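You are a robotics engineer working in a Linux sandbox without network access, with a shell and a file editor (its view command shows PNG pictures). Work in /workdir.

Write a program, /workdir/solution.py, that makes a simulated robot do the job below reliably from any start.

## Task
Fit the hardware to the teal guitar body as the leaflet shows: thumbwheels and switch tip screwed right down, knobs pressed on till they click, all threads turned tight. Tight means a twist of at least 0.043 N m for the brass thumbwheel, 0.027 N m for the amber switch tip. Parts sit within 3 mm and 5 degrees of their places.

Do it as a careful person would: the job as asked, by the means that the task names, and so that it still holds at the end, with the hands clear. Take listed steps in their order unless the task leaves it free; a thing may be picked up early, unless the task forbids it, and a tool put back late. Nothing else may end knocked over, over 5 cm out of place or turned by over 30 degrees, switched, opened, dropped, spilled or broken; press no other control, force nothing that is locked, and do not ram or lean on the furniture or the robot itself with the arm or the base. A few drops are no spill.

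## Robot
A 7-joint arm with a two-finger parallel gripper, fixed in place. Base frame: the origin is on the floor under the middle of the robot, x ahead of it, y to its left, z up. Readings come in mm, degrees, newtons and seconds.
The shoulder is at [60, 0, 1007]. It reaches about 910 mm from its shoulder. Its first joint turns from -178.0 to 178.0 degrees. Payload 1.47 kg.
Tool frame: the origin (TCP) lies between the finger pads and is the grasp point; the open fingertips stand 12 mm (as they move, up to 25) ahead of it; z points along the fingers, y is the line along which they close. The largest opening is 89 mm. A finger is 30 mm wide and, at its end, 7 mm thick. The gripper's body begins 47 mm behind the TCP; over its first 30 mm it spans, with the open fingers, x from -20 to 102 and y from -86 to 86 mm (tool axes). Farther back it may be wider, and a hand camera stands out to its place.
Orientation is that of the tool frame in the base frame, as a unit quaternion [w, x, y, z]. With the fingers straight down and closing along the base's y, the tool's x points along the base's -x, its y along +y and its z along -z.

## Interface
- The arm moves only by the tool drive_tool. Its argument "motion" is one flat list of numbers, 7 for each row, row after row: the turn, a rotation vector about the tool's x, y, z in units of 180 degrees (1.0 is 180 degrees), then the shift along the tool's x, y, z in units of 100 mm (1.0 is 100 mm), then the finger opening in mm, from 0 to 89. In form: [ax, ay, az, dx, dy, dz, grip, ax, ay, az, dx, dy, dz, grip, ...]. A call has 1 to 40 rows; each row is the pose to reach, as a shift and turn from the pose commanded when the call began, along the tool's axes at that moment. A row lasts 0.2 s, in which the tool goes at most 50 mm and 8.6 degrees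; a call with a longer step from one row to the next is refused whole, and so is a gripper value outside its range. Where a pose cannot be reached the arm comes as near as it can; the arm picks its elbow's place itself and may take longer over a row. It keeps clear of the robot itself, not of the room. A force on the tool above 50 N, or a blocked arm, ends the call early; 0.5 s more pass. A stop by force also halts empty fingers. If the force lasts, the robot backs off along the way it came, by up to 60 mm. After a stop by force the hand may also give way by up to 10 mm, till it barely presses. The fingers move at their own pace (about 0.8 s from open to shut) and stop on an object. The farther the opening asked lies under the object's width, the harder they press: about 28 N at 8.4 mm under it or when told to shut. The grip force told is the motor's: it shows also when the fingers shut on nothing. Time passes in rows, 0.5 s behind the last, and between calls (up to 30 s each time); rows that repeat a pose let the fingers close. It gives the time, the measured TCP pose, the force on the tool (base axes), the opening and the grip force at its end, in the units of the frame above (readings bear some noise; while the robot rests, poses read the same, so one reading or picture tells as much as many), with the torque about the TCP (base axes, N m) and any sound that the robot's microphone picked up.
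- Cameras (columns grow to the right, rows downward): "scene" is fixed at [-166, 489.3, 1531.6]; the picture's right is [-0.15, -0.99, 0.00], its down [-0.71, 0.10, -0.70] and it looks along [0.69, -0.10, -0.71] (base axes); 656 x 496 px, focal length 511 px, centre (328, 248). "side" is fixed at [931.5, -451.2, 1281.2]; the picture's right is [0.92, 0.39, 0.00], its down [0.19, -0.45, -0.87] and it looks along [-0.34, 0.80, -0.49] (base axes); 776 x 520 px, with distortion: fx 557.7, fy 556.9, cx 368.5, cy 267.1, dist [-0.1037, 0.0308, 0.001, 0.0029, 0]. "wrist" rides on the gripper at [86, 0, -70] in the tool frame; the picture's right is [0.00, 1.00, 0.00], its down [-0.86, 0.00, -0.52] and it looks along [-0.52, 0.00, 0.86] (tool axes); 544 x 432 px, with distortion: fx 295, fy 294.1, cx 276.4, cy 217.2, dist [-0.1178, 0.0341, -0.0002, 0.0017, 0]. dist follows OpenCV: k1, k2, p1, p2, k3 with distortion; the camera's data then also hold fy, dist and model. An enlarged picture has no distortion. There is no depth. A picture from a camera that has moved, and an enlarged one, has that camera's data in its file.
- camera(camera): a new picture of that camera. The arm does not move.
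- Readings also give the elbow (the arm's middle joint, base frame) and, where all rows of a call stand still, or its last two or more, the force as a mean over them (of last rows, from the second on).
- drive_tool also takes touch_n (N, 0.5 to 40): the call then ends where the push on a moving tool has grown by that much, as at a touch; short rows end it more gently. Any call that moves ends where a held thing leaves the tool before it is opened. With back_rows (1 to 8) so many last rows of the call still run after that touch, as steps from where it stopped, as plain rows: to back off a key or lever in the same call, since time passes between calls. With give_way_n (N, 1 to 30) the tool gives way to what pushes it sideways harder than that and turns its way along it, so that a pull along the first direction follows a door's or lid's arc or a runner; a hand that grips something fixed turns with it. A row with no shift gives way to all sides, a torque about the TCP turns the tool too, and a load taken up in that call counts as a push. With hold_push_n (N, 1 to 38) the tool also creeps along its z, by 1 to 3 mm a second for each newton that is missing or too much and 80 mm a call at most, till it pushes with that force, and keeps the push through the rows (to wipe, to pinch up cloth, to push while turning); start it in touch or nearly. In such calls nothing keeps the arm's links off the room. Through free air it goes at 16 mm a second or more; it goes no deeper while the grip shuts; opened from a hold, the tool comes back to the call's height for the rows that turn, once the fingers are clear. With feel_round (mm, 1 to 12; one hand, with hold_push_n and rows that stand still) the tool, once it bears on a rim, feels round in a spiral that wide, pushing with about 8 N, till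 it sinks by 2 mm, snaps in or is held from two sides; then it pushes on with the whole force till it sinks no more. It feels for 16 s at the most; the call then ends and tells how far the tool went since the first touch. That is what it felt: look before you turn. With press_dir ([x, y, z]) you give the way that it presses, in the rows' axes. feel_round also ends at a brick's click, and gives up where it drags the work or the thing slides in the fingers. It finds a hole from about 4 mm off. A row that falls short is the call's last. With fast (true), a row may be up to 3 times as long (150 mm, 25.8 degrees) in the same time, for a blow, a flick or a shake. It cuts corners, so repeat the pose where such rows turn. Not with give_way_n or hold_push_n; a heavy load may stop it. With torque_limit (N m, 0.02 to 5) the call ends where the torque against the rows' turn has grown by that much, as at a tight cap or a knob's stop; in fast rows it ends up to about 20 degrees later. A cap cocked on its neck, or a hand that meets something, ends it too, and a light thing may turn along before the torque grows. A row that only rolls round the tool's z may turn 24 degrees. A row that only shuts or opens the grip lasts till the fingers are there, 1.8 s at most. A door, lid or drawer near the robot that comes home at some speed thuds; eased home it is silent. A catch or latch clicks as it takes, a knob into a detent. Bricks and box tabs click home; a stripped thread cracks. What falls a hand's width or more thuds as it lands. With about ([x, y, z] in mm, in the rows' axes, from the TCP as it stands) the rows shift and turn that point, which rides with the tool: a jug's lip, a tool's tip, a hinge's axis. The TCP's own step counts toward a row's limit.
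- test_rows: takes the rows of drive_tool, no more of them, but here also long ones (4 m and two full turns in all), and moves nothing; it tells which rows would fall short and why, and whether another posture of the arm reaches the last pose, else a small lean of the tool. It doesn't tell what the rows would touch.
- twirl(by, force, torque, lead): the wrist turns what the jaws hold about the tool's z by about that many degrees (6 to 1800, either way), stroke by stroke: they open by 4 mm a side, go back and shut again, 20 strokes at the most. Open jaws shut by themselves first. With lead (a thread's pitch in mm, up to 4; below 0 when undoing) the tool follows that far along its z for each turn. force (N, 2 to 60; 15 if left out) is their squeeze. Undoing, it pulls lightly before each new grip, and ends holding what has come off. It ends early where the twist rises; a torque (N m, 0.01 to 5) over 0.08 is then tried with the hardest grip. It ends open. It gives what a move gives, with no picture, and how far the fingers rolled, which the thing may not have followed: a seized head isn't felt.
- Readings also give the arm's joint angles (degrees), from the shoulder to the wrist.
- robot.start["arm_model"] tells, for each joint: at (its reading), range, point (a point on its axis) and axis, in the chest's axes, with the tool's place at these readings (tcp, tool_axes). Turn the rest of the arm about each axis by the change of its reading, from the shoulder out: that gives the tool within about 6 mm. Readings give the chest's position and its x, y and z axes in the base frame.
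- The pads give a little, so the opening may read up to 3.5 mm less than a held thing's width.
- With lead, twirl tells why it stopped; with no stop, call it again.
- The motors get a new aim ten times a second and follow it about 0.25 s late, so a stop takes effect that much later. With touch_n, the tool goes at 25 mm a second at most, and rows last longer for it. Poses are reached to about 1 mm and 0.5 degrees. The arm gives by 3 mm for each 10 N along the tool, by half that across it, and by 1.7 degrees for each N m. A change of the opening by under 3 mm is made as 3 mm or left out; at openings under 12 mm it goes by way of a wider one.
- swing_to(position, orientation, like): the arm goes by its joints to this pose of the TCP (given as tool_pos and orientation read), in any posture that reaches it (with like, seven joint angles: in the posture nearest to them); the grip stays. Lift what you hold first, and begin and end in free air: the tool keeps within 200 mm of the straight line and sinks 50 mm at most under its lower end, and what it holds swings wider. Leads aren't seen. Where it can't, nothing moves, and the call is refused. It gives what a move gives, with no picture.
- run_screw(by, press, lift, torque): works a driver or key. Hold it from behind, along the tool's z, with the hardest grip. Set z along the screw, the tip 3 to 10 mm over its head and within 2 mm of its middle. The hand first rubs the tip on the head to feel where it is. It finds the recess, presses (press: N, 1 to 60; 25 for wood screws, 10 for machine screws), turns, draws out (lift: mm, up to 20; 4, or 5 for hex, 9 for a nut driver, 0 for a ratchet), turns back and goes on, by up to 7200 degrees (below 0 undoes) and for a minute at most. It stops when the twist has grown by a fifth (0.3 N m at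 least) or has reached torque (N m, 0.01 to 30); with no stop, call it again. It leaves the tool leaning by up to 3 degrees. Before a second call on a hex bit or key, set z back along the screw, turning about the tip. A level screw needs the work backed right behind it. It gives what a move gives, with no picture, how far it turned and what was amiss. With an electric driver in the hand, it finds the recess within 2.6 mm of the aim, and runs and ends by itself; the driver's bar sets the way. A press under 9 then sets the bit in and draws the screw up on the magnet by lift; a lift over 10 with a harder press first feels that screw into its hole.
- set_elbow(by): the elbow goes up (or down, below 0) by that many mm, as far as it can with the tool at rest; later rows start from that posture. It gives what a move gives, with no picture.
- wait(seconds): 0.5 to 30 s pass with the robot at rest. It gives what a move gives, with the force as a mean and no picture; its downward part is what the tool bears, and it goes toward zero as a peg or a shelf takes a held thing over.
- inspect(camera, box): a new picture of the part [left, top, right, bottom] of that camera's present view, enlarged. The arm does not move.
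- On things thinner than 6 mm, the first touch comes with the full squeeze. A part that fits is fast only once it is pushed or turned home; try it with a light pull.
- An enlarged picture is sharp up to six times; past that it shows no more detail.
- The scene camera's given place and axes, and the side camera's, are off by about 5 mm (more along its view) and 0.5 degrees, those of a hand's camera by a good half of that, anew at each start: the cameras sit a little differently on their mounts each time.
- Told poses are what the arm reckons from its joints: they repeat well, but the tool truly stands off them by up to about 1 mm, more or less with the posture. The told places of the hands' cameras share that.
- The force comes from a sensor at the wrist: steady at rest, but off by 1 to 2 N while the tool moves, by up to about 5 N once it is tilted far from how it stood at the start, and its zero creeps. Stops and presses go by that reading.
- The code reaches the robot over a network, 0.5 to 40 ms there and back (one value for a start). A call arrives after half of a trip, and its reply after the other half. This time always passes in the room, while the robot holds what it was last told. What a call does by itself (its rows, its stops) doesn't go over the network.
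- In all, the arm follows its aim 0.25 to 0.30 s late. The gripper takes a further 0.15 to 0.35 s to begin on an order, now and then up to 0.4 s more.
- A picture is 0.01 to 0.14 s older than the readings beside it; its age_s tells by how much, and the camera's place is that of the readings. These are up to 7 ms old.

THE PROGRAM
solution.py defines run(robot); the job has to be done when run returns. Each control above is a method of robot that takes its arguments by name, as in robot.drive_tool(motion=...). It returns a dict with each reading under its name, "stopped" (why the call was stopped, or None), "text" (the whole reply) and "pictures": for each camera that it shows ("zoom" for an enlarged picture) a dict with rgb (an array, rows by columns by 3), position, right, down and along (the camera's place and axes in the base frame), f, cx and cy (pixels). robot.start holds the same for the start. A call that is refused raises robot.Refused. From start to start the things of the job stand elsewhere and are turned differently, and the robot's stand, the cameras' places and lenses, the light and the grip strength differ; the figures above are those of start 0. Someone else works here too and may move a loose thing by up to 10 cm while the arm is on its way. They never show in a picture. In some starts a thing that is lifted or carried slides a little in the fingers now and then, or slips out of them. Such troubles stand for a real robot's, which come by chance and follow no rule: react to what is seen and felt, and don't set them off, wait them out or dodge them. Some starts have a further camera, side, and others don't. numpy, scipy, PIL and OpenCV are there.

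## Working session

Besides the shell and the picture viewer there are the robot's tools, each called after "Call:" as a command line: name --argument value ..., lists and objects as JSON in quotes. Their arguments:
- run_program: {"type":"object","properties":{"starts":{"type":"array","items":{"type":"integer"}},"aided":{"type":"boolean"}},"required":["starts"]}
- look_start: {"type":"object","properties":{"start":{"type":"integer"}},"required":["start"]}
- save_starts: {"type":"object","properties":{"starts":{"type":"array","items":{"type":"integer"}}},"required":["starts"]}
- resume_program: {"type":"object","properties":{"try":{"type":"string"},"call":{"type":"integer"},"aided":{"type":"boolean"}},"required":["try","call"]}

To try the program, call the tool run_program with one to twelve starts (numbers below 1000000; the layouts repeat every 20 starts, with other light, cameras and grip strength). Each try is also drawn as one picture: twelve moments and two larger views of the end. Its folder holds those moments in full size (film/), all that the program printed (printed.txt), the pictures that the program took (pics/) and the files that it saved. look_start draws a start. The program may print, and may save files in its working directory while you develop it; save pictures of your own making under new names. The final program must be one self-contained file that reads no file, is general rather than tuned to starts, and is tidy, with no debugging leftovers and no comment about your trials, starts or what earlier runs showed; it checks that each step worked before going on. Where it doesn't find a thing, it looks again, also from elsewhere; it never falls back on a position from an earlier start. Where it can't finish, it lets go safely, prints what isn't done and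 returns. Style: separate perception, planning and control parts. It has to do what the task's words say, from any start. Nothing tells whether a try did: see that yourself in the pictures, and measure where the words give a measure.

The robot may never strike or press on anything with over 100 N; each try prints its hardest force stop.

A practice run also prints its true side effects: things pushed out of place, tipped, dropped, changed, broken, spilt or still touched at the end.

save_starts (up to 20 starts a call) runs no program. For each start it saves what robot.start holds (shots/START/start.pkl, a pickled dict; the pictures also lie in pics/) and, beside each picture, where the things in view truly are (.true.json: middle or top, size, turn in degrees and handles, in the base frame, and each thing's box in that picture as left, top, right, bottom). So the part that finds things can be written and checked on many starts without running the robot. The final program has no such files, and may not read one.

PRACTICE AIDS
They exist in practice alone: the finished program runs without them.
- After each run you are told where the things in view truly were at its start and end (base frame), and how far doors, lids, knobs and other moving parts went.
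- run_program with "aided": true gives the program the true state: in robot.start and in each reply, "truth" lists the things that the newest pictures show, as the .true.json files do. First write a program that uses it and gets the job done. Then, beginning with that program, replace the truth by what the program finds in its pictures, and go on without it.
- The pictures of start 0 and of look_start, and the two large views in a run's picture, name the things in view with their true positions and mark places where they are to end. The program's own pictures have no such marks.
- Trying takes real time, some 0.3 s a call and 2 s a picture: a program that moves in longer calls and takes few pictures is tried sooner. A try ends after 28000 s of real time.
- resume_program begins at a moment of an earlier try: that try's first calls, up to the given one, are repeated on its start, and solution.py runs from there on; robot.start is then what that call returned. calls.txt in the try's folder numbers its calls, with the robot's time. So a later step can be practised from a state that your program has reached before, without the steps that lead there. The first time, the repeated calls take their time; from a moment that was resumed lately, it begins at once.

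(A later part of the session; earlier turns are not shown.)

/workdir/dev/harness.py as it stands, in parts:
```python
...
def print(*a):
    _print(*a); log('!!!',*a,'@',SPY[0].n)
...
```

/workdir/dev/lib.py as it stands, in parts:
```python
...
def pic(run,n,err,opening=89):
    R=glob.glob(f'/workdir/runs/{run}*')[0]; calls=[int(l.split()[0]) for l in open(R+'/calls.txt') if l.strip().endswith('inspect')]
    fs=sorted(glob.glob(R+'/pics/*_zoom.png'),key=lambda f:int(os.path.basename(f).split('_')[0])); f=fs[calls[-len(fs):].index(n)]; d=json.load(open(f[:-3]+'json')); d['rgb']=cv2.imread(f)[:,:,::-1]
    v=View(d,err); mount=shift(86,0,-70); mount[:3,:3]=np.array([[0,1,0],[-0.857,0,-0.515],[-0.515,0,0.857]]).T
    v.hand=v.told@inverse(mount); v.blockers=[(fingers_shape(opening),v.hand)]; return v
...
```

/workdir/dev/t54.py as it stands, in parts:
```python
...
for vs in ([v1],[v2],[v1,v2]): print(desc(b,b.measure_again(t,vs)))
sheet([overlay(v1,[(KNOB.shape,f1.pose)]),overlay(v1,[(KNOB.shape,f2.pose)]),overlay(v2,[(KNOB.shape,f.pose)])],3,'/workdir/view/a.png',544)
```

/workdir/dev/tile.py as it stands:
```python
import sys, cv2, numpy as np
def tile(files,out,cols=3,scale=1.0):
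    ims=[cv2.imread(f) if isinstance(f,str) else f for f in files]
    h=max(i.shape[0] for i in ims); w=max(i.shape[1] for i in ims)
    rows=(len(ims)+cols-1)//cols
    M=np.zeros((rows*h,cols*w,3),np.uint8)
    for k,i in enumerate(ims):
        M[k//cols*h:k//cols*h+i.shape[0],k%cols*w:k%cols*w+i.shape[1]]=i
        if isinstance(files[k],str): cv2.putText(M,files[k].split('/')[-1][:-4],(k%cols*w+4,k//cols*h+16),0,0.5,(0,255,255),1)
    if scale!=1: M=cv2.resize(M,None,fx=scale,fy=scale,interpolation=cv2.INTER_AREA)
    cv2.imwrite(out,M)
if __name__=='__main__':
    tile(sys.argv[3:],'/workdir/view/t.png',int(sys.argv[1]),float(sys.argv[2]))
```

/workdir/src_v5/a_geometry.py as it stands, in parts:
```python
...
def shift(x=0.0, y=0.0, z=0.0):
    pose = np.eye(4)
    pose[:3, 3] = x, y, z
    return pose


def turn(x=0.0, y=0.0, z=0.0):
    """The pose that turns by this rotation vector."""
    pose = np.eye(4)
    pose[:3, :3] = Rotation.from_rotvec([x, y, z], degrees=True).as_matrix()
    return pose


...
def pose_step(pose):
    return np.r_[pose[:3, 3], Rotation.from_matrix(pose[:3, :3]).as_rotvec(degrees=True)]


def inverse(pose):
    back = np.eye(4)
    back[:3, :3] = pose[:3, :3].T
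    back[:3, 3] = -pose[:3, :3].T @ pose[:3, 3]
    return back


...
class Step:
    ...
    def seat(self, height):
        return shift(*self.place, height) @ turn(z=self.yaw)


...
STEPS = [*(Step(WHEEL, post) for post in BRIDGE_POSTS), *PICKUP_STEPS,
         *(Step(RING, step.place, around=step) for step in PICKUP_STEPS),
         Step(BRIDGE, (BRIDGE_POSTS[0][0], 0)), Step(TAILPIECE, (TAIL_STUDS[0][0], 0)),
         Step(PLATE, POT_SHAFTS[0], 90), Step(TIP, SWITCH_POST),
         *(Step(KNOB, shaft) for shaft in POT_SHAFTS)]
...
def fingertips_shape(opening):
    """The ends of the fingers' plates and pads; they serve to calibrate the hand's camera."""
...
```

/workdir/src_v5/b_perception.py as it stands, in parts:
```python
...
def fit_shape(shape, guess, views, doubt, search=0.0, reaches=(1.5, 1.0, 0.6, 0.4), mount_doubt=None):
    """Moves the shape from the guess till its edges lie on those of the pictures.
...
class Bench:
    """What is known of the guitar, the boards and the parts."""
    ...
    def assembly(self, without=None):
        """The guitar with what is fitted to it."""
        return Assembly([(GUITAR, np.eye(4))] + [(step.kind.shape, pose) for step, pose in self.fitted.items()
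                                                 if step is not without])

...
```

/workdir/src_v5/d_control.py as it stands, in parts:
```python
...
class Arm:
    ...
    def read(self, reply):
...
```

Call:
run_program --starts '[86,87,88,89,90,91,92,93,94,95,96,97]'

```text
start 86: the program ran to its end; ended at 920 s after 488 calls; force stops 0; side effects: none; picture: runs/041_start86/film.png
truly, at the start (base frame, mm): teal guitar body middle [528.0, 284.0, 773.0], turned -44.0 degrees; black bridge pickup middle [758.0, 135.0, 761.0], turned -135.0 degrees; cream pickup ring middle [695.0, 50.0, 752.0], turned -47.0 degrees; gold neck pickup middle [837.0, 74.0, 761.0], turned -47.0 degrees; cream pickup ring middle [750.0, -8.0, 752.0], turned -47.0 degrees; six-saddle bridge middle [327.0, 555.0, 755.0], turned 51.0 degrees; black tailpiece middle [400.0, 505.0, 752.0], turned 132.0 degrees; white control plate middle [236.0, 441.0, 757.0], turned -39.0 degrees; brass thumbwheel middle [268.0, 545.0, 757.0], turned -39.0 degrees; black dome knob middle [227.0, 517.0, 757.0], turned -39.0 degrees; brass thumbwheel middle [331.0, 495.0, 757.0], turned -39.0 degrees; black dome knob middle [270.0, 483.0, 757.0], turned -39.0 degrees; amber switch tip middle [336.0, 445.0, 754.0], turned -125.0 degrees; pickup board middle [766.0, 62.0, 744.0], turned -47.0 degrees
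truly, at the end (base frame, mm): teal guitar body middle [528.0, 283.0, 773.0], turned -44.0 degrees; black bridge pickup middle [519.0, 293.0, 783.0], turned -44.0 degrees; cream pickup ring middle [580.0, 234.0, 786.0], turned -44.0 degrees; gold neck pickup middle [580.0, 233.0, 783.0], turned -44.0 degrees; cream pickup ring middle [519.0, 292.0, 786.0], turned -44.0 degrees; six-saddle bridge middle [481.0, 329.0, 798.0], turned -44.0 degrees; black tailpiece middle [445.0, 363.0, 791.0], turned 136.0 degrees; white control plate middle [388.0, 272.0, 784.0], turned 136.0 degrees; brass thumbwheel middle [506.0, 355.0, 789.0], turned -67.0 degrees; black dome knob middle [351.0, 307.0, 795.0], turned -69.0 degrees; brass thumbwheel middle [455.0, 302.0, 789.0], turned -68.0 degrees; black dome knob middle [387.0, 273.0, 795.0], turned -53.0 degrees; amber switch tip middle [423.0, 238.0, 799.0], turned 20.0 degrees; hardware board middle [293.0, 511.0, 750.0], turned -39.0 degrees; pickup board middle [766.0, 62.0, 744.0], turned -47.0 degrees; guitar hardware leaflet middle [816.0, 524.0, 873.0], turned -50.0 degrees
All the hardware is fitted.

start 87: the program ran to its end; ended at 749 s after 436 calls; force stops 0; side effects: none; picture: runs/041_start87/film.png
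truly, at the start (base frame, mm): teal guitar body middle [463.0, 294.0, 773.0], turned -45.0 degrees; black bridge pickup middle [742.0, 167.0, 761.0], turned -98.0 degrees; cream pickup ring middle [622.0, 43.0, 752.0], turned -45.0 degrees; gold neck pickup middle [786.0, 81.0, 761.0], turned 139.0 degrees; cream pickup ring middle [676.0, -47.0, 752.0], turned -168.0 degrees; six-saddle bridge middle [259.0, 566.0, 755.0], turned 52.0 degrees; black tailpiece middle [287.0, 602.0, 754.0], turned 52.0 degrees; white control plate middle [170.0, 450.0, 757.0], turned -38.0 degrees; brass thumbwheel middle [200.0, 555.0, 757.0], turned -38.0 degrees; black dome knob middle [159.0, 527.0, 757.0], turned -38.0 degrees; brass thumbwheel middle [264.0, 506.0, 757.0], turned -38.0 degrees; black dome knob middle [203.0, 493.0, 757.0], turned -38.0 degrees; amber switch tip middle [246.0, 459.0, 757.0], turned -38.0 degrees
truly, at the end (base frame, mm): teal guitar body middle [463.0, 292.0, 773.0], turned -45.0 degrees; black bridge pickup middle [453.0, 303.0, 783.0], turned -44.0 degrees; cream pickup ring middle [453.0, 303.0, 786.0], turned -45.0 degrees; gold neck pickup middle [513.0, 243.0, 783.0], turned 135.0 degrees; cream pickup ring middle [514.0, 243.0, 786.0], turned -44.0 degrees; six-saddle bridge middle [417.0, 339.0, 798.0], turned -44.0 degrees; black tailpiece middle [380.0, 375.0, 791.0], turned -44.0 degrees; white control plate middle [322.0, 284.0, 784.0], turned -45.0 degrees; brass thumbwheel middle [442.0, 365.0, 789.0], turned -67.0 degrees; black dome knob middle [287.0, 319.0, 795.0], turned -53.0 degrees; brass thumbwheel middle [390.0, 313.0, 789.0], turned -67.0 degrees; black dome knob middle [322.0, 284.0, 795.0], turned -67.0 degrees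; amber switch tip middle [358.0, 249.0, 799.0], turned -67.0 degrees; guitar hardware leaflet middle [720.0, 503.0, 873.0], turned -61.0 degrees; hardware board middle [224.0, 522.0, 750.0], turned -38.0 degrees; pickup board middle [695.0, 57.0, 744.0], turned -44.0 degrees
All the hardware is fitted.

start 88: the program ran to its end; ended at 769 s after 439 calls; force stops 0; side effects: none; picture: runs/041_start88/film.png
truly, at the start (base frame, mm): teal guitar body middle [453.0, 211.0, 773.0], turned -45.0 degrees; black bridge pickup middle [707.0, 80.0, 761.0], turned 44.0 degrees; cream pickup ring middle [618.0, -23.0, 752.0], turned -48.0 degrees; gold neck pickup middle [766.0, -34.0, 761.0], turned -90.0 degrees; cream pickup ring middle [664.0, -102.0, 752.0], turned 118.0 degrees; six-saddle bridge middle [250.0, 485.0, 755.0], turned 44.0 degrees; black tailpiece middle [283.0, 517.0, 754.0], turned 44.0 degrees; white control plate middle [146.0, 383.0, 757.0], turned -46.0 degrees; brass thumbwheel middle [191.0, 483.0, 757.0], turned -46.0 degrees; black dome knob middle [131.0, 471.0, 757.0], turned -52.0 degrees; brass thumbwheel middle [247.0, 426.0, 757.0], turned -46.0 degrees; black dome knob middle [184.0, 421.0, 757.0], turned -46.0 degrees; amber switch tip middle [238.0, 369.0, 754.0], turned 36.0 degrees; hardware board middle [210.0, 446.0, 750.0], turned -46.0 degrees
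truly, at the end (base frame, mm): teal guitar body middle [452.0, 210.0, 773.0], turned -45.0 degrees; black bridge pickup middle [443.0, 220.0, 783.0], turned 135.0 degrees; cream pickup ring middle [442.0, 219.0, 786.0], turned -45.0 degrees; gold neck pickup middle [502.0, 161.0, 783.0], turned -45.0 degrees; cream pickup ring middle [503.0, 161.0, 786.0], turned 135.0 degrees; six-saddle bridge middle [406.0, 257.0, 798.0], turned -45.0 degrees; black tailpiece middle [371.0, 293.0, 791.0], turned -45.0 degrees; white control plate middle [312.0, 202.0, 784.0], turned 135.0 degrees; brass thumbwheel middle [380.0, 231.0, 789.0], turned -81.0 degrees; black dome knob middle [312.0, 202.0, 795.0], turned -80.0 degrees; brass thumbwheel middle [432.0, 283.0, 789.0], turned -83.0 degrees; black dome knob middle [276.0, 238.0, 795.0], turned -75.0 degrees; amber switch tip middle [347.0, 167.0, 799.0], turned 18.0 degrees; hardware board middle [210.0, 446.0, 750.0], turned -46.0 degrees; pickup board middle [689.0, -11.0, 744.0], turned -48.0 degrees; guitar hardware leaflet middle [755.0, 457.0, 873.0], turned -42.0 degrees
All the hardware is fitted.

start 89: the program ran to its end; ended at 781 s after 459 calls; force stops 0; side effects: none; picture: runs/041_start89/film.png
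truly, at the start (base frame, mm): teal guitar body middle [392.0, 294.0, 773.0], turned -45.0 degrees; black bridge pickup middle [641.0, 155.0, 761.0], turned 86.0 degrees; cream pickup ring middle [546.0, 40.0, 752.0], turned -47.0 degrees; gold neck pickup middle [680.0, 15.0, 761.0], turned -84.0 degrees; cream pickup ring middle [615.0, -39.0, 752.0], turned -142.0 degrees; six-saddle bridge middle [195.0, 563.0, 755.0], turned 45.0 degrees; black tailpiece middle [264.0, 528.0, 754.0], turned -45.0 degrees; white control plate middle [92.0, 460.0, 757.0], turned -45.0 degrees; brass thumbwheel middle [136.0, 560.0, 757.0], turned -45.0 degrees; black dome knob middle [91.0, 537.0, 757.0], turned -45.0 degrees; brass thumbwheel middle [192.0, 503.0, 757.0], turned -45.0 degrees; black dome knob middle [130.0, 498.0, 757.0], turned -45.0 degrees; amber switch tip middle [169.0, 459.0, 757.0], turned -45.0 degrees; pickup board middle [617.0, 51.0, 744.0], turned -47.0 degrees
truly, at the end (base frame, mm): teal guitar body middle [392.0, 293.0, 773.0], turned -45.0 degrees; black bridge pickup middle [381.0, 303.0, 783.0], turned 135.0 degrees; cream pickup ring middle [381.0, 302.0, 786.0], turned -45.0 degrees; gold neck pickup middle [442.0, 244.0, 783.0], turned -45.0 degrees; cream pickup ring middle [443.0, 244.0, 786.0], turned -45.0 degrees; six-saddle bridge middle [345.0, 339.0, 798.0], turned -44.0 degrees; black tailpiece middle [309.0, 375.0, 791.0], turned -45.0 degrees; white control plate middle [251.0, 285.0, 784.0], turned -45.0 degrees; brass thumbwheel middle [371.0, 366.0, 789.0], turned -66.0 degrees; black dome knob middle [215.0, 320.0, 795.0], turned -75.0 degrees; brass thumbwheel middle [319.0, 313.0, 789.0], turned -113.0 degrees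; black dome knob middle [251.0, 285.0, 795.0], turned -61.0 degrees; amber switch tip middle [286.0, 249.0, 799.0], turned -75.0 degrees; guitar hardware leaflet middle [642.0, 506.0, 873.0], turned -42.0 degrees; hardware board middle [155.0, 523.0, 750.0], turned -45.0 degrees; pickup board middle [617.0, 51.0, 744.0], turned -47.0 degrees
All the hardware is fitted.

start 90: the program ran to its end; ended at 733 s after 434 calls; force stops 0; side effects: none; picture: runs/041_start90/film.png
truly, at the start (base frame, mm): teal guitar body middle [392.0, 294.0, 773.0], turned -45.0 degrees; black bridge pickup middle [643.0, 202.0, 758.0], turned -45.0 degrees; cream pickup ring middle [522.0, 43.0, 751.0], turned 137.0 degrees; gold neck pickup middle [762.0, 75.0, 760.0], turned 103.0 degrees; cream pickup ring middle [669.0, 12.0, 752.0], turned 7.0 degrees; six-saddle bridge middle [148.0, 624.0, 755.0], turned -139.0 degrees; black tailpiece middle [228.0, 595.0, 754.0], turned 45.0 degrees; white control plate middle [92.0, 460.0, 757.0], turned -45.0 degrees; brass thumbwheel middle [136.0, 560.0, 757.0], turned -45.0 degrees; black dome knob middle [91.0, 537.0, 757.0], turned -45.0 degrees; brass thumbwheel middle [192.0, 503.0, 757.0], turned -45.0 degrees; black dome knob middle [130.0, 498.0, 757.0], turned -45.0 degrees; amber switch tip middle [169.0, 459.0, 757.0], turned -45.0 degrees; hardware board middle [155.0, 523.0, 750.0], turned -45.0 degrees
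truly, at the end (base frame, mm): teal guitar body middle [392.0, 292.0, 773.0], turned -45.0 degrees; black bridge pickup middle [382.0, 301.0, 783.0], turned -45.0 degrees; cream pickup ring middle [382.0, 301.0, 786.0], turned 135.0 degrees; gold neck pickup middle [443.0, 241.0, 783.0], turned 135.0 degrees; cream pickup ring middle [443.0, 241.0, 786.0], turned 136.0 degrees; six-saddle bridge middle [346.0, 338.0, 798.0], turned 135.0 degrees; black tailpiece middle [310.0, 374.0, 791.0], turned -45.0 degrees; white control plate middle [251.0, 284.0, 784.0], turned -45.0 degrees; brass thumbwheel middle [319.0, 312.0, 789.0], turned -73.0 degrees; black dome knob middle [216.0, 319.0, 795.0], turned -77.0 degrees; brass thumbwheel middle [371.0, 365.0, 789.0], turned -67.0 degrees; black dome knob middle [251.0, 284.0, 795.0], turned -59.0 degrees; amber switch tip middle [287.0, 248.0, 799.0], turned -75.0 degrees; hardware board middle [156.0, 523.0, 750.0], turned -45.0 degrees; guitar hardware leaflet middle [653.0, 544.0, 873.0], turned -33.0 degrees; pickup board middle [635.0, 66.0, 744.0], turned -44.0 degrees
All the hardware is fitted.

start 91: the program ran to its end; ended at 819 s after 473 calls; force stops 1, the hardest at 50 N; side effects: none; picture: runs/041_start91/film.png
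truly, at the start (base frame, mm): teal guitar body middle [464.0, 361.0, 773.0], turned -41.0 degrees; black bridge pickup middle [701.0, 172.0, 761.0], turned 10.0 degrees; cream pickup ring middle [619.0, 93.0, 752.0], turned 27.0 degrees; gold neck pickup middle [800.0, 129.0, 761.0], turned 20.0 degrees; cream pickup ring middle [743.0, 61.0, 752.0], turned -135.0 degrees; six-saddle bridge middle [267.0, 633.0, 755.0], turned 39.0 degrees; black tailpiece middle [303.0, 662.0, 754.0], turned 39.0 degrees; white control plate middle [153.0, 542.0, 757.0], turned -51.0 degrees; brass thumbwheel middle [208.0, 637.0, 757.0], turned -51.0 degrees; black dome knob middle [161.0, 619.0, 757.0], turned -51.0 degrees; brass thumbwheel middle [258.0, 575.0, 757.0], turned -51.0 degrees; black dome knob middle [195.0, 576.0, 757.0], turned -51.0 degrees; amber switch tip middle [230.0, 533.0, 757.0], turned -51.0 degrees
truly, at the end (base frame, mm): teal guitar body middle [464.0, 361.0, 773.0], turned -41.0 degrees; black bridge pickup middle [454.0, 370.0, 783.0], turned -41.0 degrees; cream pickup ring middle [517.0, 315.0, 786.0], turned 139.0 degrees; gold neck pickup middle [517.0, 314.0, 783.0], turned -41.0 degrees; cream pickup ring middle [453.0, 369.0, 786.0], turned -40.0 degrees; six-saddle bridge middle [414.0, 404.0, 798.0], turned -40.0 degrees; black tailpiece middle [376.0, 437.0, 791.0], turned -40.0 degrees; white control plate middle [324.0, 342.0, 784.0], turned -41.0 degrees; brass thumbwheel middle [390.0, 376.0, 789.0], turned -77.0 degrees; black dome knob middle [286.0, 375.0, 795.0], turned -61.0 degrees; brass thumbwheel middle [438.0, 432.0, 789.0], turned -70.0 degrees; black dome knob middle [324.0, 343.0, 795.0], turned -76.0 degrees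; amber switch tip middle [362.0, 310.0, 799.0], turned -74.0 degrees; hardware board middle [223.0, 598.0, 750.0], turned -51.0 degrees; guitar hardware leaflet middle [759.0, 586.0, 873.0], turned -46.0 degrees; pickup board middle [693.0, 127.0, 744.0], turned -45.0 degrees
Trying again: the fingers did not close on the part as they should.
All the hardware is fitted.

start 92: the program ran to its end; ended at 750 s after 452 calls; force stops 0; side effects: none; picture: runs/041_start92/film.png
truly, at the start (base frame, mm): teal guitar body middle [428.0, 39.0, 773.0], turned -93.0 degrees; black bridge pickup middle [488.0, -252.0, 761.0], turned 93.0 degrees; cream pickup ring middle [376.0, -267.0, 752.0], turned -95.0 degrees; gold neck pickup middle [517.0, -368.0, 761.0], turned -56.0 degrees; cream pickup ring middle [356.0, -357.0, 752.0], turned -61.0 degrees; six-saddle bridge middle [467.0, 365.0, 755.0], turned 2.0 degrees; black tailpiece middle [513.0, 366.0, 754.0], turned 2.0 degrees; white control plate middle [321.0, 359.0, 757.0], turned -88.0 degrees; brass thumbwheel middle [422.0, 403.0, 757.0], turned -88.0 degrees; black dome knob middle [373.0, 416.0, 757.0], turned -88.0 degrees; brass thumbwheel middle [425.0, 323.0, 757.0], turned -88.0 degrees; black dome knob middle [375.0, 361.0, 757.0], turned -88.0 degrees; amber switch tip middle [377.0, 306.0, 757.0], turned -88.0 degrees; pickup board middle [433.0, -312.0, 744.0], turned -95.0 degrees
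truly, at the end (base frame, mm): teal guitar body middle [426.0, 38.0, 773.0], turned -93.0 degrees; black bridge pickup middle [427.0, 52.0, 783.0], turned 87.0 degrees; cream pickup ring middle [426.0, 52.0, 786.0], turned -93.0 degrees; gold neck pickup middle [422.0, -32.0, 783.0], turned -93.0 degrees; cream pickup ring middle [421.0, -32.0, 786.0], turned -93.0 degrees; six-saddle bridge middle [430.0, 104.0, 798.0], turned -93.0 degrees; black tailpiece middle [433.0, 154.0, 791.0], turned -93.0 degrees; white control plate middle [327.0, 138.0, 784.0], turned -93.0 degrees; brass thumbwheel middle [467.0, 102.0, 789.0], turned -121.0 degrees; black dome knob middle [327.0, 138.0, 795.0], turned -121.0 degrees; brass thumbwheel middle [393.0, 106.0, 789.0], turned -121.0 degrees; black dome knob middle [329.0, 188.0, 795.0], turned -90.0 degrees; amber switch tip middle [324.0, 88.0, 799.0], turned -118.0 degrees; hardware board middle [411.0, 363.0, 750.0], turned -88.0 degrees; guitar hardware leaflet middle [775.0, 13.0, 873.0], turned -72.0 degrees; pickup board middle [432.0, -311.0, 744.0], turned -95.0 degrees
All the hardware is fitted.

start 93: the program ran to its end; ended at 4953 s after 894 calls; force stops 0; side effects: none; picture: runs/041_start93/film.png
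truly, at the start (base frame, mm): teal guitar body middle [414.0, -6.0, 773.0], turned -91.0 degrees; black bridge pickup middle [506.0, -275.0, 761.0], turned -83.0 degrees; cream pickup ring middle [370.0, -310.0, 752.0], turned -90.0 degrees; gold neck pickup middle [474.0, -354.0, 761.0], turned -157.0 degrees; cream pickup ring middle [339.0, -413.0, 752.0], turned -6.0 degrees; six-saddle bridge middle [489.0, 317.0, 755.0], turned -2.0 degrees; black tailpiece middle [535.0, 315.0, 754.0], turned -2.0 degrees; white control plate middle [343.0, 322.0, 757.0], turned -92.0 degrees; brass thumbwheel middle [446.0, 359.0, 757.0], turned -92.0 degrees; black dome knob middle [386.0, 375.0, 757.0], turned 77.0 degrees; brass thumbwheel middle [443.0, 279.0, 757.0], turned -92.0 degrees; black dome knob middle [397.0, 320.0, 757.0], turned -92.0 degrees; amber switch tip middle [411.0, 248.0, 754.0], turned 157.0 degrees; hardware board middle [433.0, 319.0, 750.0], turned -92.0 degrees
truly, at the end (base frame, mm): teal guitar body middle [407.0, -6.0, 773.0], turned -90.0 degrees; black bridge pickup middle [407.0, 7.0, 783.0], turned -90.0 degrees; cream pickup ring middle [407.0, 7.0, 786.0], turned -90.0 degrees; gold neck pickup middle [406.0, -77.0, 783.0], turned -90.0 degrees; cream pickup ring middle [406.0, 8.0, 794.0], turned 90.0 degrees; six-saddle bridge middle [489.0, 317.0, 755.0], turned -2.0 degrees; black tailpiece middle [535.0, 316.0, 754.0], turned -2.0 degrees; white control plate middle [343.0, 323.0, 757.0], turned -92.0 degrees; brass thumbwheel middle [444.0, 59.0, 789.0], turned -129.0 degrees; black dome knob middle [386.0, 375.0, 757.0], turned 77.0 degrees; brass thumbwheel middle [370.0, 60.0, 789.0], turned -115.0 degrees; black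 dome knob middle [397.0, 321.0, 757.0], turned -92.0 degrees; amber switch tip middle [409.0, 246.0, 754.0], turned -107.0 degrees; pickup board middle [430.0, -350.0, 744.0], turned -90.0 degrees; green t-shirt middle [916.0, -397.0, 774.0], its own corners (two of the hem, then the upper outer ends) [[847.0, -397.0, 742.0], [904.0, -398.0, 741.0], [944.0, -491.0, 741.0], [857.0, -315.0, 745.0]], the middle of its top edge [1007.0, -403.0, 741.0], 21% lying open; guitar hardware leaflet middle [810.0, -43.0, 873.0], turned -75.0 degrees
Trying again: the part slipped out of the fingers.
Trying again: the part slipped out of the fingers.
Trying again: the part is stuck.
Trying again: no pickup ring is to be seen.
Trying again: no pickup ring is to be seen.
Trying again: no pickup ring is to be seen.
Trying again: no pickup ring is to be seen.
Trying again: no pickup ring is to be seen.
Trying again: no pickup ring is to be seen.
Trying again: no pickup ring is to be seen.
Trying again: no pickup ring is to be seen.
Trying again: no pickup ring is to be seen.
Trying again: no pickup ring is to be seen.
Trying again: no pickup ring is to be seen.
Trying again: no pickup ring is to be seen.
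Trying again: no pickup ring is to be seen.
Trying again: no pickup ring is to be seen.
Stopped: the pickup ring could not be fitted.
Not done: pickup ring, bridge, tailpiece, control plate, switch tip, knob, knob.

start 94: the program ran to its end; ended at 752 s after 419 calls; force stops 0; side effects: none; picture: runs/041_start94/film.png
truly, at the start (base frame, mm): teal guitar body middle [471.0, 252.0, 773.0], turned -44.0 degrees; black bridge pickup middle [746.0, 143.0, 758.0], turned 123.0 degrees; cream pickup ring middle [670.0, 43.0, 752.0], turned -60.0 degrees; gold neck pickup middle [827.0, 11.0, 761.0], turned 141.0 degrees; cream pickup ring middle [741.0, -60.0, 751.0], turned 49.0 degrees; six-saddle bridge middle [301.0, 528.0, 755.0], turned 45.0 degrees; black tailpiece middle [334.0, 560.0, 754.0], turned 45.0 degrees; white control plate middle [198.0, 424.0, 757.0], turned -45.0 degrees; brass thumbwheel middle [242.0, 525.0, 757.0], turned -45.0 degrees; black dome knob middle [197.0, 501.0, 757.0], turned -45.0 degrees; brass thumbwheel middle [298.0, 468.0, 757.0], turned -45.0 degrees; black dome knob middle [236.0, 462.0, 757.0], turned -45.0 degrees; amber switch tip middle [275.0, 424.0, 757.0], turned -45.0 degrees; hardware board middle [262.0, 488.0, 750.0], turned -45.0 degrees
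truly, at the end (base frame, mm): teal guitar body middle [471.0, 252.0, 773.0], turned -44.0 degrees; black bridge pickup middle [462.0, 262.0, 783.0], turned 136.0 degrees; cream pickup ring middle [522.0, 203.0, 786.0], turned -45.0 degrees; gold neck pickup middle [522.0, 203.0, 783.0], turned 135.0 degrees; cream pickup ring middle [462.0, 261.0, 786.0], turned 136.0 degrees; six-saddle bridge middle [425.0, 299.0, 798.0], turned -44.0 degrees; black tailpiece middle [389.0, 334.0, 791.0], turned -44.0 degrees; white control plate middle [331.0, 243.0, 784.0], turned 136.0 degrees; brass thumbwheel middle [450.0, 325.0, 789.0], turned -65.0 degrees; black dome knob middle [295.0, 278.0, 795.0], turned -74.0 degrees; brass thumbwheel middle [398.0, 272.0, 789.0], turned -67.0 degrees; black dome knob middle [331.0, 243.0, 795.0], turned -75.0 degrees; amber switch tip middle [366.0, 208.0, 799.0], turned -74.0 degrees; hardware board middle [261.0, 488.0, 750.0], turned -45.0 degrees; guitar hardware leaflet middle [760.0, 470.0, 873.0], turned -42.0 degrees; pickup board middle [742.0, 38.0, 744.0], turned -60.0 degrees
All the hardware is fitted.

start 95: the program ran to its end; ended at 758 s after 446 calls; force stops 0; side effects: none; picture: runs/041_start95/film.png
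truly, at the start (base frame, mm): teal guitar body middle [417.0, 407.0, 773.0], turned -45.0 degrees; black bridge pickup middle [713.0, 215.0, 761.0], turned 33.0 degrees; cream pickup ring middle [603.0, 176.0, 752.0], turned 69.0 degrees; gold neck pickup middle [736.0, 150.0, 761.0], turned -58.0 degrees; cream pickup ring middle [673.0, 80.0, 752.0], turned -140.0 degrees; six-saddle bridge middle [230.0, 669.0, 755.0], turned 45.0 degrees; black tailpiece middle [263.0, 702.0, 754.0], turned 45.0 degrees; white control plate middle [127.0, 566.0, 757.0], turned -45.0 degrees; brass thumbwheel middle [171.0, 666.0, 757.0], turned -45.0 degrees; black dome knob middle [126.0, 643.0, 757.0], turned -45.0 degrees; brass thumbwheel middle [228.0, 610.0, 757.0], turned -45.0 degrees; black dome knob middle [165.0, 604.0, 757.0], turned -45.0 degrees; amber switch tip middle [204.0, 565.0, 757.0], turned -45.0 degrees
truly, at the end (base frame, mm): teal guitar body middle [417.0, 407.0, 773.0], turned -45.0 degrees; black bridge pickup middle [408.0, 416.0, 783.0], turned 136.0 degrees; cream pickup ring middle [408.0, 416.0, 786.0], turned 136.0 degrees; gold neck pickup middle [468.0, 357.0, 783.0], turned -44.0 degrees; cream pickup ring middle [467.0, 356.0, 786.0], turned -44.0 degrees; six-saddle bridge middle [371.0, 453.0, 798.0], turned -44.0 degrees; black tailpiece middle [335.0, 488.0, 791.0], turned -44.0 degrees; white control plate middle [276.0, 398.0, 784.0], turned -45.0 degrees; brass thumbwheel middle [396.0, 479.0, 789.0], turned -58.0 degrees; black dome knob middle [241.0, 433.0, 795.0], turned -75.0 degrees; brass thumbwheel middle [344.0, 427.0, 789.0], turned -51.0 degrees; black dome knob middle [276.0, 398.0, 795.0], turned -59.0 degrees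; amber switch tip middle [312.0, 363.0, 799.0], turned -59.0 degrees; hardware board middle [191.0, 629.0, 750.0], turned -45.0 degrees; guitar hardware leaflet middle [723.0, 622.0, 873.0], turned -40.0 degrees; pickup board middle [664.0, 152.0, 744.0], turned -58.0 degrees
All the hardware is fitted.

start 96: the program ran to its end; ended at 741 s after 435 calls; force stops 0; side effects: none; picture: runs/041_start96/film.png
truly, at the start (base frame, mm): teal guitar body middle [466.0, 94.0, 773.0], turned -89.0 degrees; black bridge pickup middle [552.0, -188.0, 761.0], turned 51.0 degrees; cream pickup ring middle [420.0, -210.0, 752.0], turned -90.0 degrees; gold neck pickup middle [569.0, -288.0, 761.0], turned 144.0 degrees; cream pickup ring middle [469.0, -295.0, 752.0], turned -1.0 degrees; six-saddle bridge middle [543.0, 420.0, 755.0], turned 4.0 degrees; black tailpiece middle [588.0, 423.0, 754.0], turned 4.0 degrees; white control plate middle [397.0, 410.0, 757.0], turned -86.0 degrees; brass thumbwheel middle [496.0, 457.0, 757.0], turned -86.0 degrees; black dome knob middle [448.0, 483.0, 757.0], turned -19.0 degrees; brass thumbwheel middle [501.0, 377.0, 757.0], turned -86.0 degrees; black dome knob middle [450.0, 396.0, 757.0], turned -73.0 degrees; amber switch tip middle [455.0, 359.0, 757.0], turned -86.0 degrees; hardware board middle [487.0, 416.0, 750.0], turned -86.0 degrees
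truly, at the end (base frame, mm): teal guitar body middle [466.0, 93.0, 773.0], turned -89.0 degrees; black bridge pickup middle [465.0, 106.0, 783.0], turned 91.0 degrees; cream pickup ring middle [468.0, 21.0, 786.0], turned -89.0 degrees; gold neck pickup middle [467.0, 22.0, 783.0], turned 91.0 degrees; cream pickup ring middle [465.0, 106.0, 786.0], turned 91.0 degrees; six-saddle bridge middle [465.0, 158.0, 798.0], turned -89.0 degrees; black tailpiece middle [463.0, 208.0, 791.0], turned -89.0 degrees; white control plate middle [359.0, 185.0, 784.0], turned -89.0 degrees; brass thumbwheel middle [427.0, 158.0, 789.0], turned -98.0 degrees; black dome knob middle [358.0, 235.0, 795.0], turned -32.0 degrees; brass thumbwheel middle [501.0, 159.0, 789.0], turned -114.0 degrees; black dome knob middle [359.0, 185.0, 795.0], turned -87.0 degrees; amber switch tip middle [360.0, 135.0, 799.0], turned -99.0 degrees; guitar hardware leaflet middle [789.0, 61.0, 873.0], turned -79.0 degrees; hardware board middle [486.0, 416.0, 750.0], turned -86.0 degrees; pickup board middle [480.0, -250.0, 744.0], turned -90.0 degrees
All the hardware is fitted.

start 97: the program ran to its end; ended at 778 s after 441 calls; force stops 0; side effects: none; picture: runs/041_start97/film.png
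truly, at the start (base frame, mm): teal guitar body middle [413.0, 243.0, 773.0], turned -46.0 degrees; black bridge pickup middle [646.0, 60.0, 761.0], turned -58.0 degrees; cream pickup ring middle [553.0, -16.0, 752.0], turned 148.0 degrees; gold neck pickup middle [723.0, 20.0, 761.0], turned 44.0 degrees; cream pickup ring middle [658.0, -46.0, 752.0], turned -45.0 degrees; six-saddle bridge middle [230.0, 528.0, 755.0], turned 45.0 degrees; black tailpiece middle [313.0, 499.0, 754.0], turned 144.0 degrees; white control plate middle [127.0, 424.0, 757.0], turned -45.0 degrees; brass thumbwheel middle [171.0, 525.0, 757.0], turned -45.0 degrees; black dome knob middle [101.0, 534.0, 750.0], turned -131.0 degrees; brass thumbwheel middle [228.0, 468.0, 757.0], turned -45.0 degrees; black dome knob middle [165.0, 462.0, 757.0], turned -45.0 degrees; amber switch tip middle [204.0, 424.0, 757.0], turned -45.0 degrees; guitar hardware leaflet middle [675.0, 439.0, 873.0], turned -41.0 degrees
truly, at the end (base frame, mm): teal guitar body middle [413.0, 243.0, 773.0], turned -46.0 degrees; black bridge pickup middle [403.0, 253.0, 783.0], turned -46.0 degrees; cream pickup ring middle [404.0, 253.0, 786.0], turned 134.0 degrees; gold neck pickup middle [463.0, 192.0, 783.0], turned 134.0 degrees; cream pickup ring middle [463.0, 192.0, 786.0], turned -46.0 degrees; six-saddle bridge middle [367.0, 290.0, 798.0], turned -46.0 degrees; black tailpiece middle [333.0, 325.0, 791.0], turned 134.0 degrees; white control plate middle [272.0, 238.0, 784.0], turned -46.0 degrees; brass thumbwheel middle [394.0, 316.0, 789.0], turned -67.0 degrees; black dome knob middle [237.0, 273.0, 795.0], turned 31.0 degrees; brass thumbwheel middle [341.0, 264.0, 789.0], turned -75.0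 degrees; black dome knob middle [272.0, 237.0, 795.0], turned -74.0 degrees; amber switch tip middle [307.0, 201.0, 799.0], turned -76.0 degrees; guitar hardware leaflet middle [675.0, 439.0, 873.0], turned -41.0 degrees; hardware board middle [192.0, 488.0, 750.0], turned -45.0 degrees; pickup board middle [672.0, 24.0, 744.0], turned -45.0 degrees
Trying again: the part slipped out of the fingers.
Trying again: the part slipped out of the fingers.
All the hardware is fitted.
```

View /workdir/runs/041_start93/film.png

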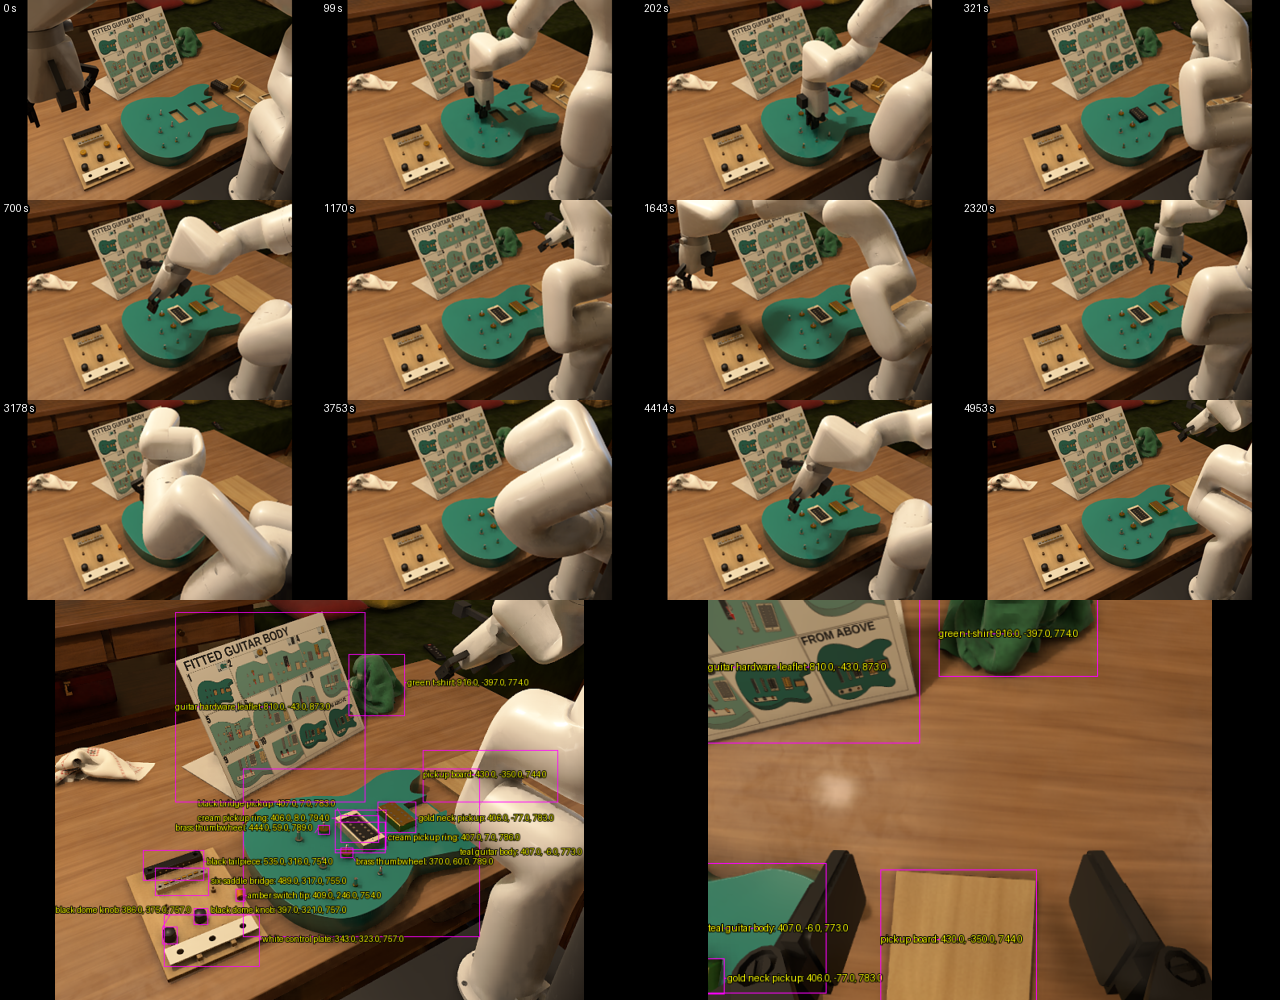

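```bash
cd /workdir; ls runs/041_start93; head -c 1500 runs/041_start93/printed.txt; sed -n '150,330p' runs/041_start93/calls.txt | awk '{printf "%s:%s:%s ",$1,$2,substr($4,1,5)}'; echo; ls runs/041_start93/pics | wc -l; ls runs/041_start93/pics | head -5
```

```text
calls.txt
film
film.png
pics
printed.txt
solution.py
Trying again: the part slipped out of the fingers.
Trying again: the part slipped out of the fingers.
Trying again: the part is stuck.
Trying again: no pickup ring is to be seen.
Trying again: no pickup ring is to be seen.
Trying again: no pickup ring is to be seen.
Trying again: no pickup ring is to be seen.
Trying again: no pickup ring is to be seen.
Trying again: no pickup ring is to be seen.
Trying again: no pickup ring is to be seen.
Trying again: no pickup ring is to be seen.
Trying again: no pickup ring is to be seen.
Trying again: no pickup ring is to be seen.
Trying again: no pickup ring is to be seen.
Trying again: no pickup ring is to be seen.
Trying again: no pickup ring is to be seen.
Trying again: no pickup ring is to be seen.
Stopped: the pickup ring could not be fitted.
Not done: pickup ring, bridge, tailpiece, control plate, switch tip, knob, knob.
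150:309.4:inspe 151:309.7:inspe 152:313.0:drive 153:313.1:inspe 154:315.3:drive 155:318.7:drive 156:321.0:drive 157:322.4:drive 158:324.0:drive 159:327.1:drive 160:327.1:inspe 161:327.2:inspe 162:329.2:drive 163:330.4:drive 164:331.6:drive 165:332.8:drive 166:334.2:drive 167:335.3:wait 168:336.4:drive 169:337.4:wait 170:339.6:drive 171:340.8:drive 172:342.0:drive 173:343.1:wait 174:344.2:drive 175:345.3:wait 176:347.1:drive 177:348.7:drive 178:348.7:inspe 179:352.2:drive 180:352.2:inspe 181:352.3:inspe 182:355.8:drive 183:355.8:inspe 184:357.5:drive 185:360.9:drive 186:362.6:drive 187:364.0:drive 188:365.6:drive 189:368.5:drive 190:369.9:drive 191:371.5:drive 192:374.6:drive 193:374.6:inspe 194:376.7:drive 195:376.8:inspe 196:395.4:drive 197:395.4:inspe 198:423.1:drive 199:423.1:inspe 200:423.6:inspe 201:429.1:drive 202:429.1:inspe 203:431.4:drive 204:434.8:drive 205:436.4:drive 206:437.8:drive 207:439.4:drive 208:441.9:drive 209:443.2:drive 210:444.8:drive 211:447.9:drive 212:448.0:inspe 213:472.8:drive 214:472.9:inspe 215:497.7:drive 216:497.7:inspe 217:497.9:inspe 218:503.9:drive 219:503.9:inspe 220:505.8:drive 221:509.2:drive 222:511.0:drive 223:512.4:drive 224:514.0:drive 225:516.8:drive 226:516.9:inspe 227:517.0:inspe 228:518.6:drive 229:519.8:drive 230:521.0:drive 231:522.3:drive 232:523.5:drive 233:524.6:drive 234:525.6:wait 235:526.8:drive 236:527.8:wait 237:531.3:drive 238:532.5:drive 239:533.7:drive 240:534.8:wait 241:535.8:drive 242:536.9:wait 243:539.1:drive 244:540.2:drive 245:541.2:drive 246:542.3:wait 247:543.4:drive 248:544.5:wait 249:561.6:drive 250:562.8:drive 251:563.9:drive 252:565.0:wait 253:566.2:drive 254:567.2:wait 255:568.6:drive 256:570.2:drive 257:571.8:drive 258:573.4:drive 259:574.6:drive 260:576.1:drive 261:578.4:drive 262:578.5:inspe 263:580.7:drive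 264:580.8:inspe 265:581.7:inspe 266:586.3:drive 267:586.3:inspe 268:606.7:drive 269:606.7:inspe 270:607.1:inspe 271:610.4:set_e 272:612.4:drive 273:612.5:inspe 274:634.4:drive 275:634.5:inspe 276:656.2:drive 277:656.2:inspe 278:679.6:drive 279:679.6:inspe 280:700.1:drive 281:700.1:inspe 282:721.6:drive 283:721.6:inspe 284:735.5:drive 285:735.5:inspe 286:752.2:drive 287:752.2:inspe 288:780.8:drive 289:780.8:inspe 290:800.2:drive 291:800.2:inspe 292:823.7:drive 293:823.7:inspe 294:845.1:drive 295:845.1:inspe 296:856.5:drive 297:856.5:inspe 298:866.9:drive 299:868.5:drive 300:871.1:drive 301:871.2:inspe 302:884.5:drive 303:884.5:inspe 304:896.1:drive 305:896.1:inspe 306:907.0:drive 307:907.0:inspe 308:927.5:drive 309:927.5:inspe 310:941.2:drive 311:941.2:inspe 312:963.7:drive 313:963.7:inspe 314:977.1:drive 315:977.2:inspe 316:1001.1:drive 317:1001.2:inspe 318:1028.1:drive 319:1028.1:inspe 320:1028.5:inspe 321:1033.6:drive 322:1033.6:inspe 323:1055.8:drive 324:1055.8:inspe 325:1080.5:drive 326:1080.6:inspe 327:1102.2:drive 328:1102.3:inspe 329:1118.8:drive 330:1118.9:inspe 
706
000_scene.json
000_scene.png
000_side.json
000_side.png
000_wrist.json
```

```bash
cd /workdir && cat > dev/zs.py <<'E'
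import sys,glob,os,cv2,numpy as np
# usage: zs.py RUN from to [cols] [w]  contact sheet of the zoom pictures by call number
R=glob.glob(f'/workdir/runs/{sys.argv[1]}*')[0]; a,b=int(sys.argv[2]),int(sys.argv[3]); n=int(sys.argv[4]) if len(sys.argv)>4 else 5; w=int(sys.argv[5]) if len(sys.argv)>5 else 320
calls=[int(l.split()[0]) for l in open(R+'/calls.txt') if l.strip().endswith('inspect')]
fs=sorted(glob.glob(R+'/pics/*_zoom.png'),key=lambda f:int(os.path.basename(f).split('_')[0])); calls=calls[-len(fs):]
ims=[]
for c,f in zip(calls,fs):
    if a<=c<=b:
        im=cv2.resize(cv2.imread(f),(w,w*432//544),interpolation=cv2.INTER_AREA); cv2.putText(im,str(c),(4,18),0,0.6,(0,255,255),2); ims.append(im)
while len(ims)%n: ims.append(ims[0]*0)
cv2.imwrite('/workdir/view/a.png',np.vstack([np.hstack(ims[k:k+n]) for k in range(0,len(ims),n)]))
E
python3 dev/zs.py 041_start93 178 273 6 290
```

```text
(no output)
```

View /workdir/view/a.png

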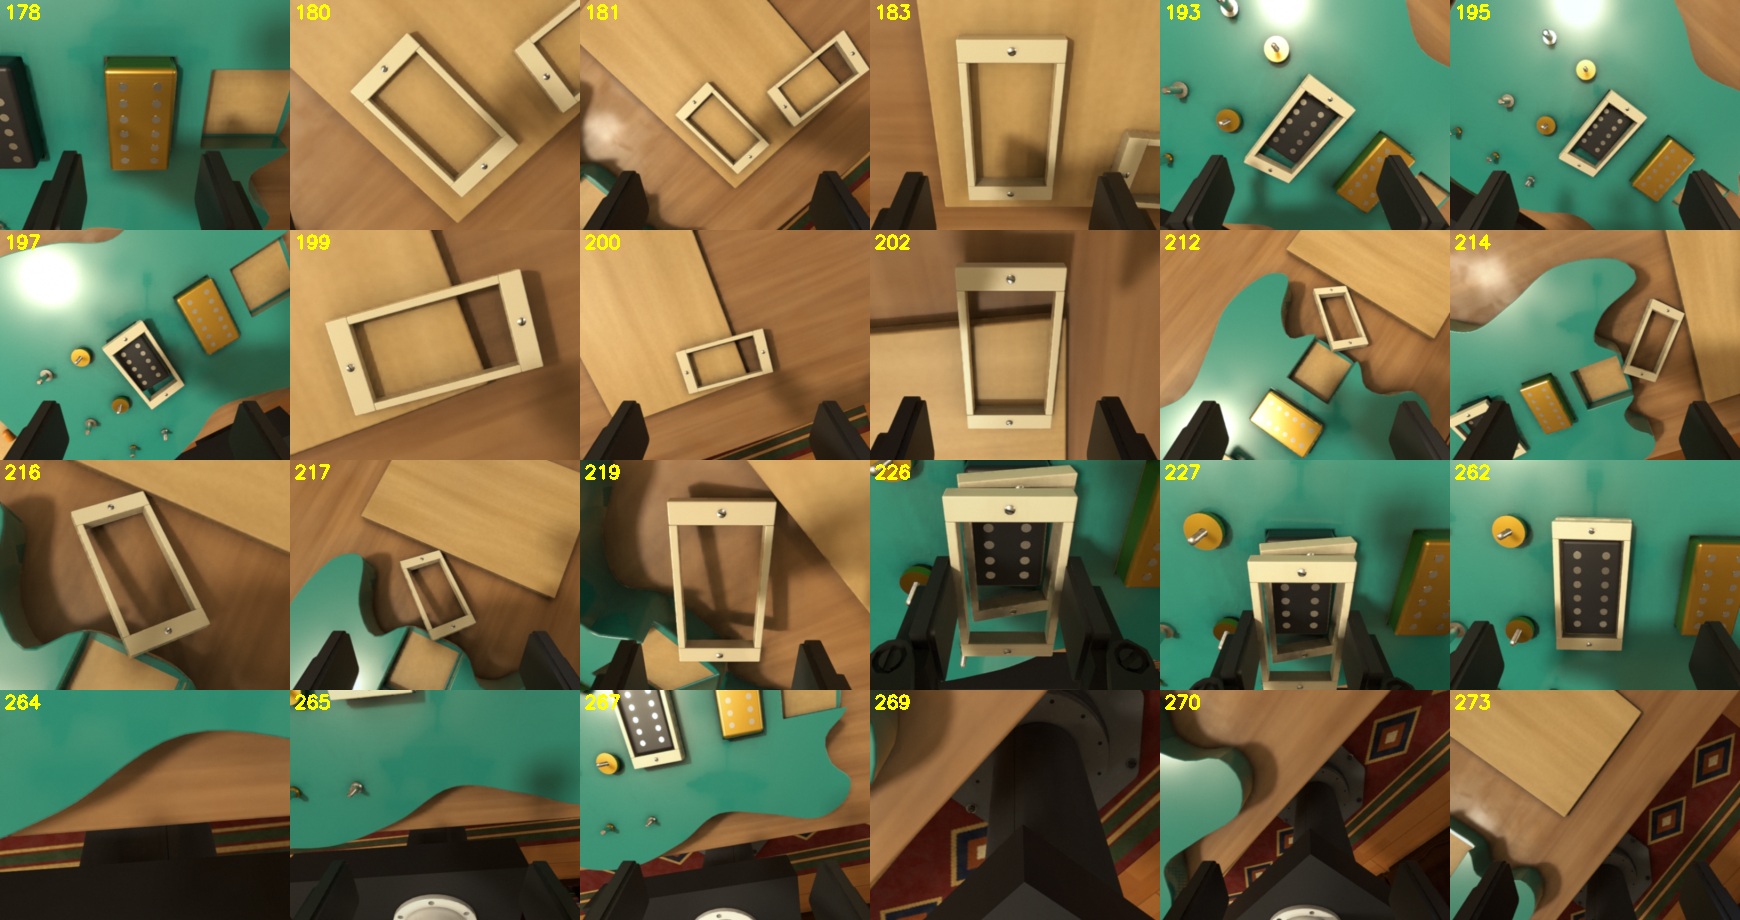

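```bash
cd /workdir && sed -n '1,16p' runs/041_start93/calls.txt | awk '{printf "%s:%s ",$1,$4}'; cat > dev/t55.py <<'E'
exec(open('/workdir/dev/lib.py').read())
RUN='041_start93'
def rebuild(RUN,cal,G0,n,steps,opening=89):
    vs=[pic(RUN,k,None) for k in cal]; hand=vs[0].hand
    for v in vs: v.blockers=[]
    f=fit_shape(fingertips_shape(88.7),hand,vs,[1e-3]*6,search=8,mount_doubt=(3,3,3,.25,.25,.25))
    err=inverse(vs[0].told)@vs[0].pose; print('cal',pose_step(err),f.score)
    b=Bench(G0); b.error=err
    for k in steps: b.fitted[STEPS[k]]=STEPS[k].seat(STEPS[k].kind.home)
    v=pic(RUN,n,err,opening)
    for s in (12,5): f=fit_shape(b.assembly(),b.guitar,[v],(5,5,2,.01,.01,2),search=s); b.guitar=f.pose; print(pose_step(f.pose),f.score)
    return b
if __name__=='__main__':
    G0=shift(414,-6,782)@turn(z=-91)@shift(-13,0,0)
    b=rebuild(RUN,(7,8),G0,178,(0,1,2,3),60)
    pickle.dump((b.guitar,b.error),open('/tmp/b93.pkl','wb'))
E
python3 dev/t55.py
```

```text
1:camera 2:drive_tool 3:swing_to 4:wait 5:inspect 6:drive_tool 7:inspect 8:inspect 9:inspect 10:inspect 11:drive_tool 12:inspect 13:drive_tool 14:inspect 15:drive_tool 16:inspect cal [-1.51  0.63  4.77 -0.02  0.01 -0.03] 0.6541534772367325
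[411.53   7.03 781.29  -0.    -0.   -90.99] 0.7118202648125153
[411.5    7.03 781.26  -0.    -0.   -90.98] 0.7155968204878563
```

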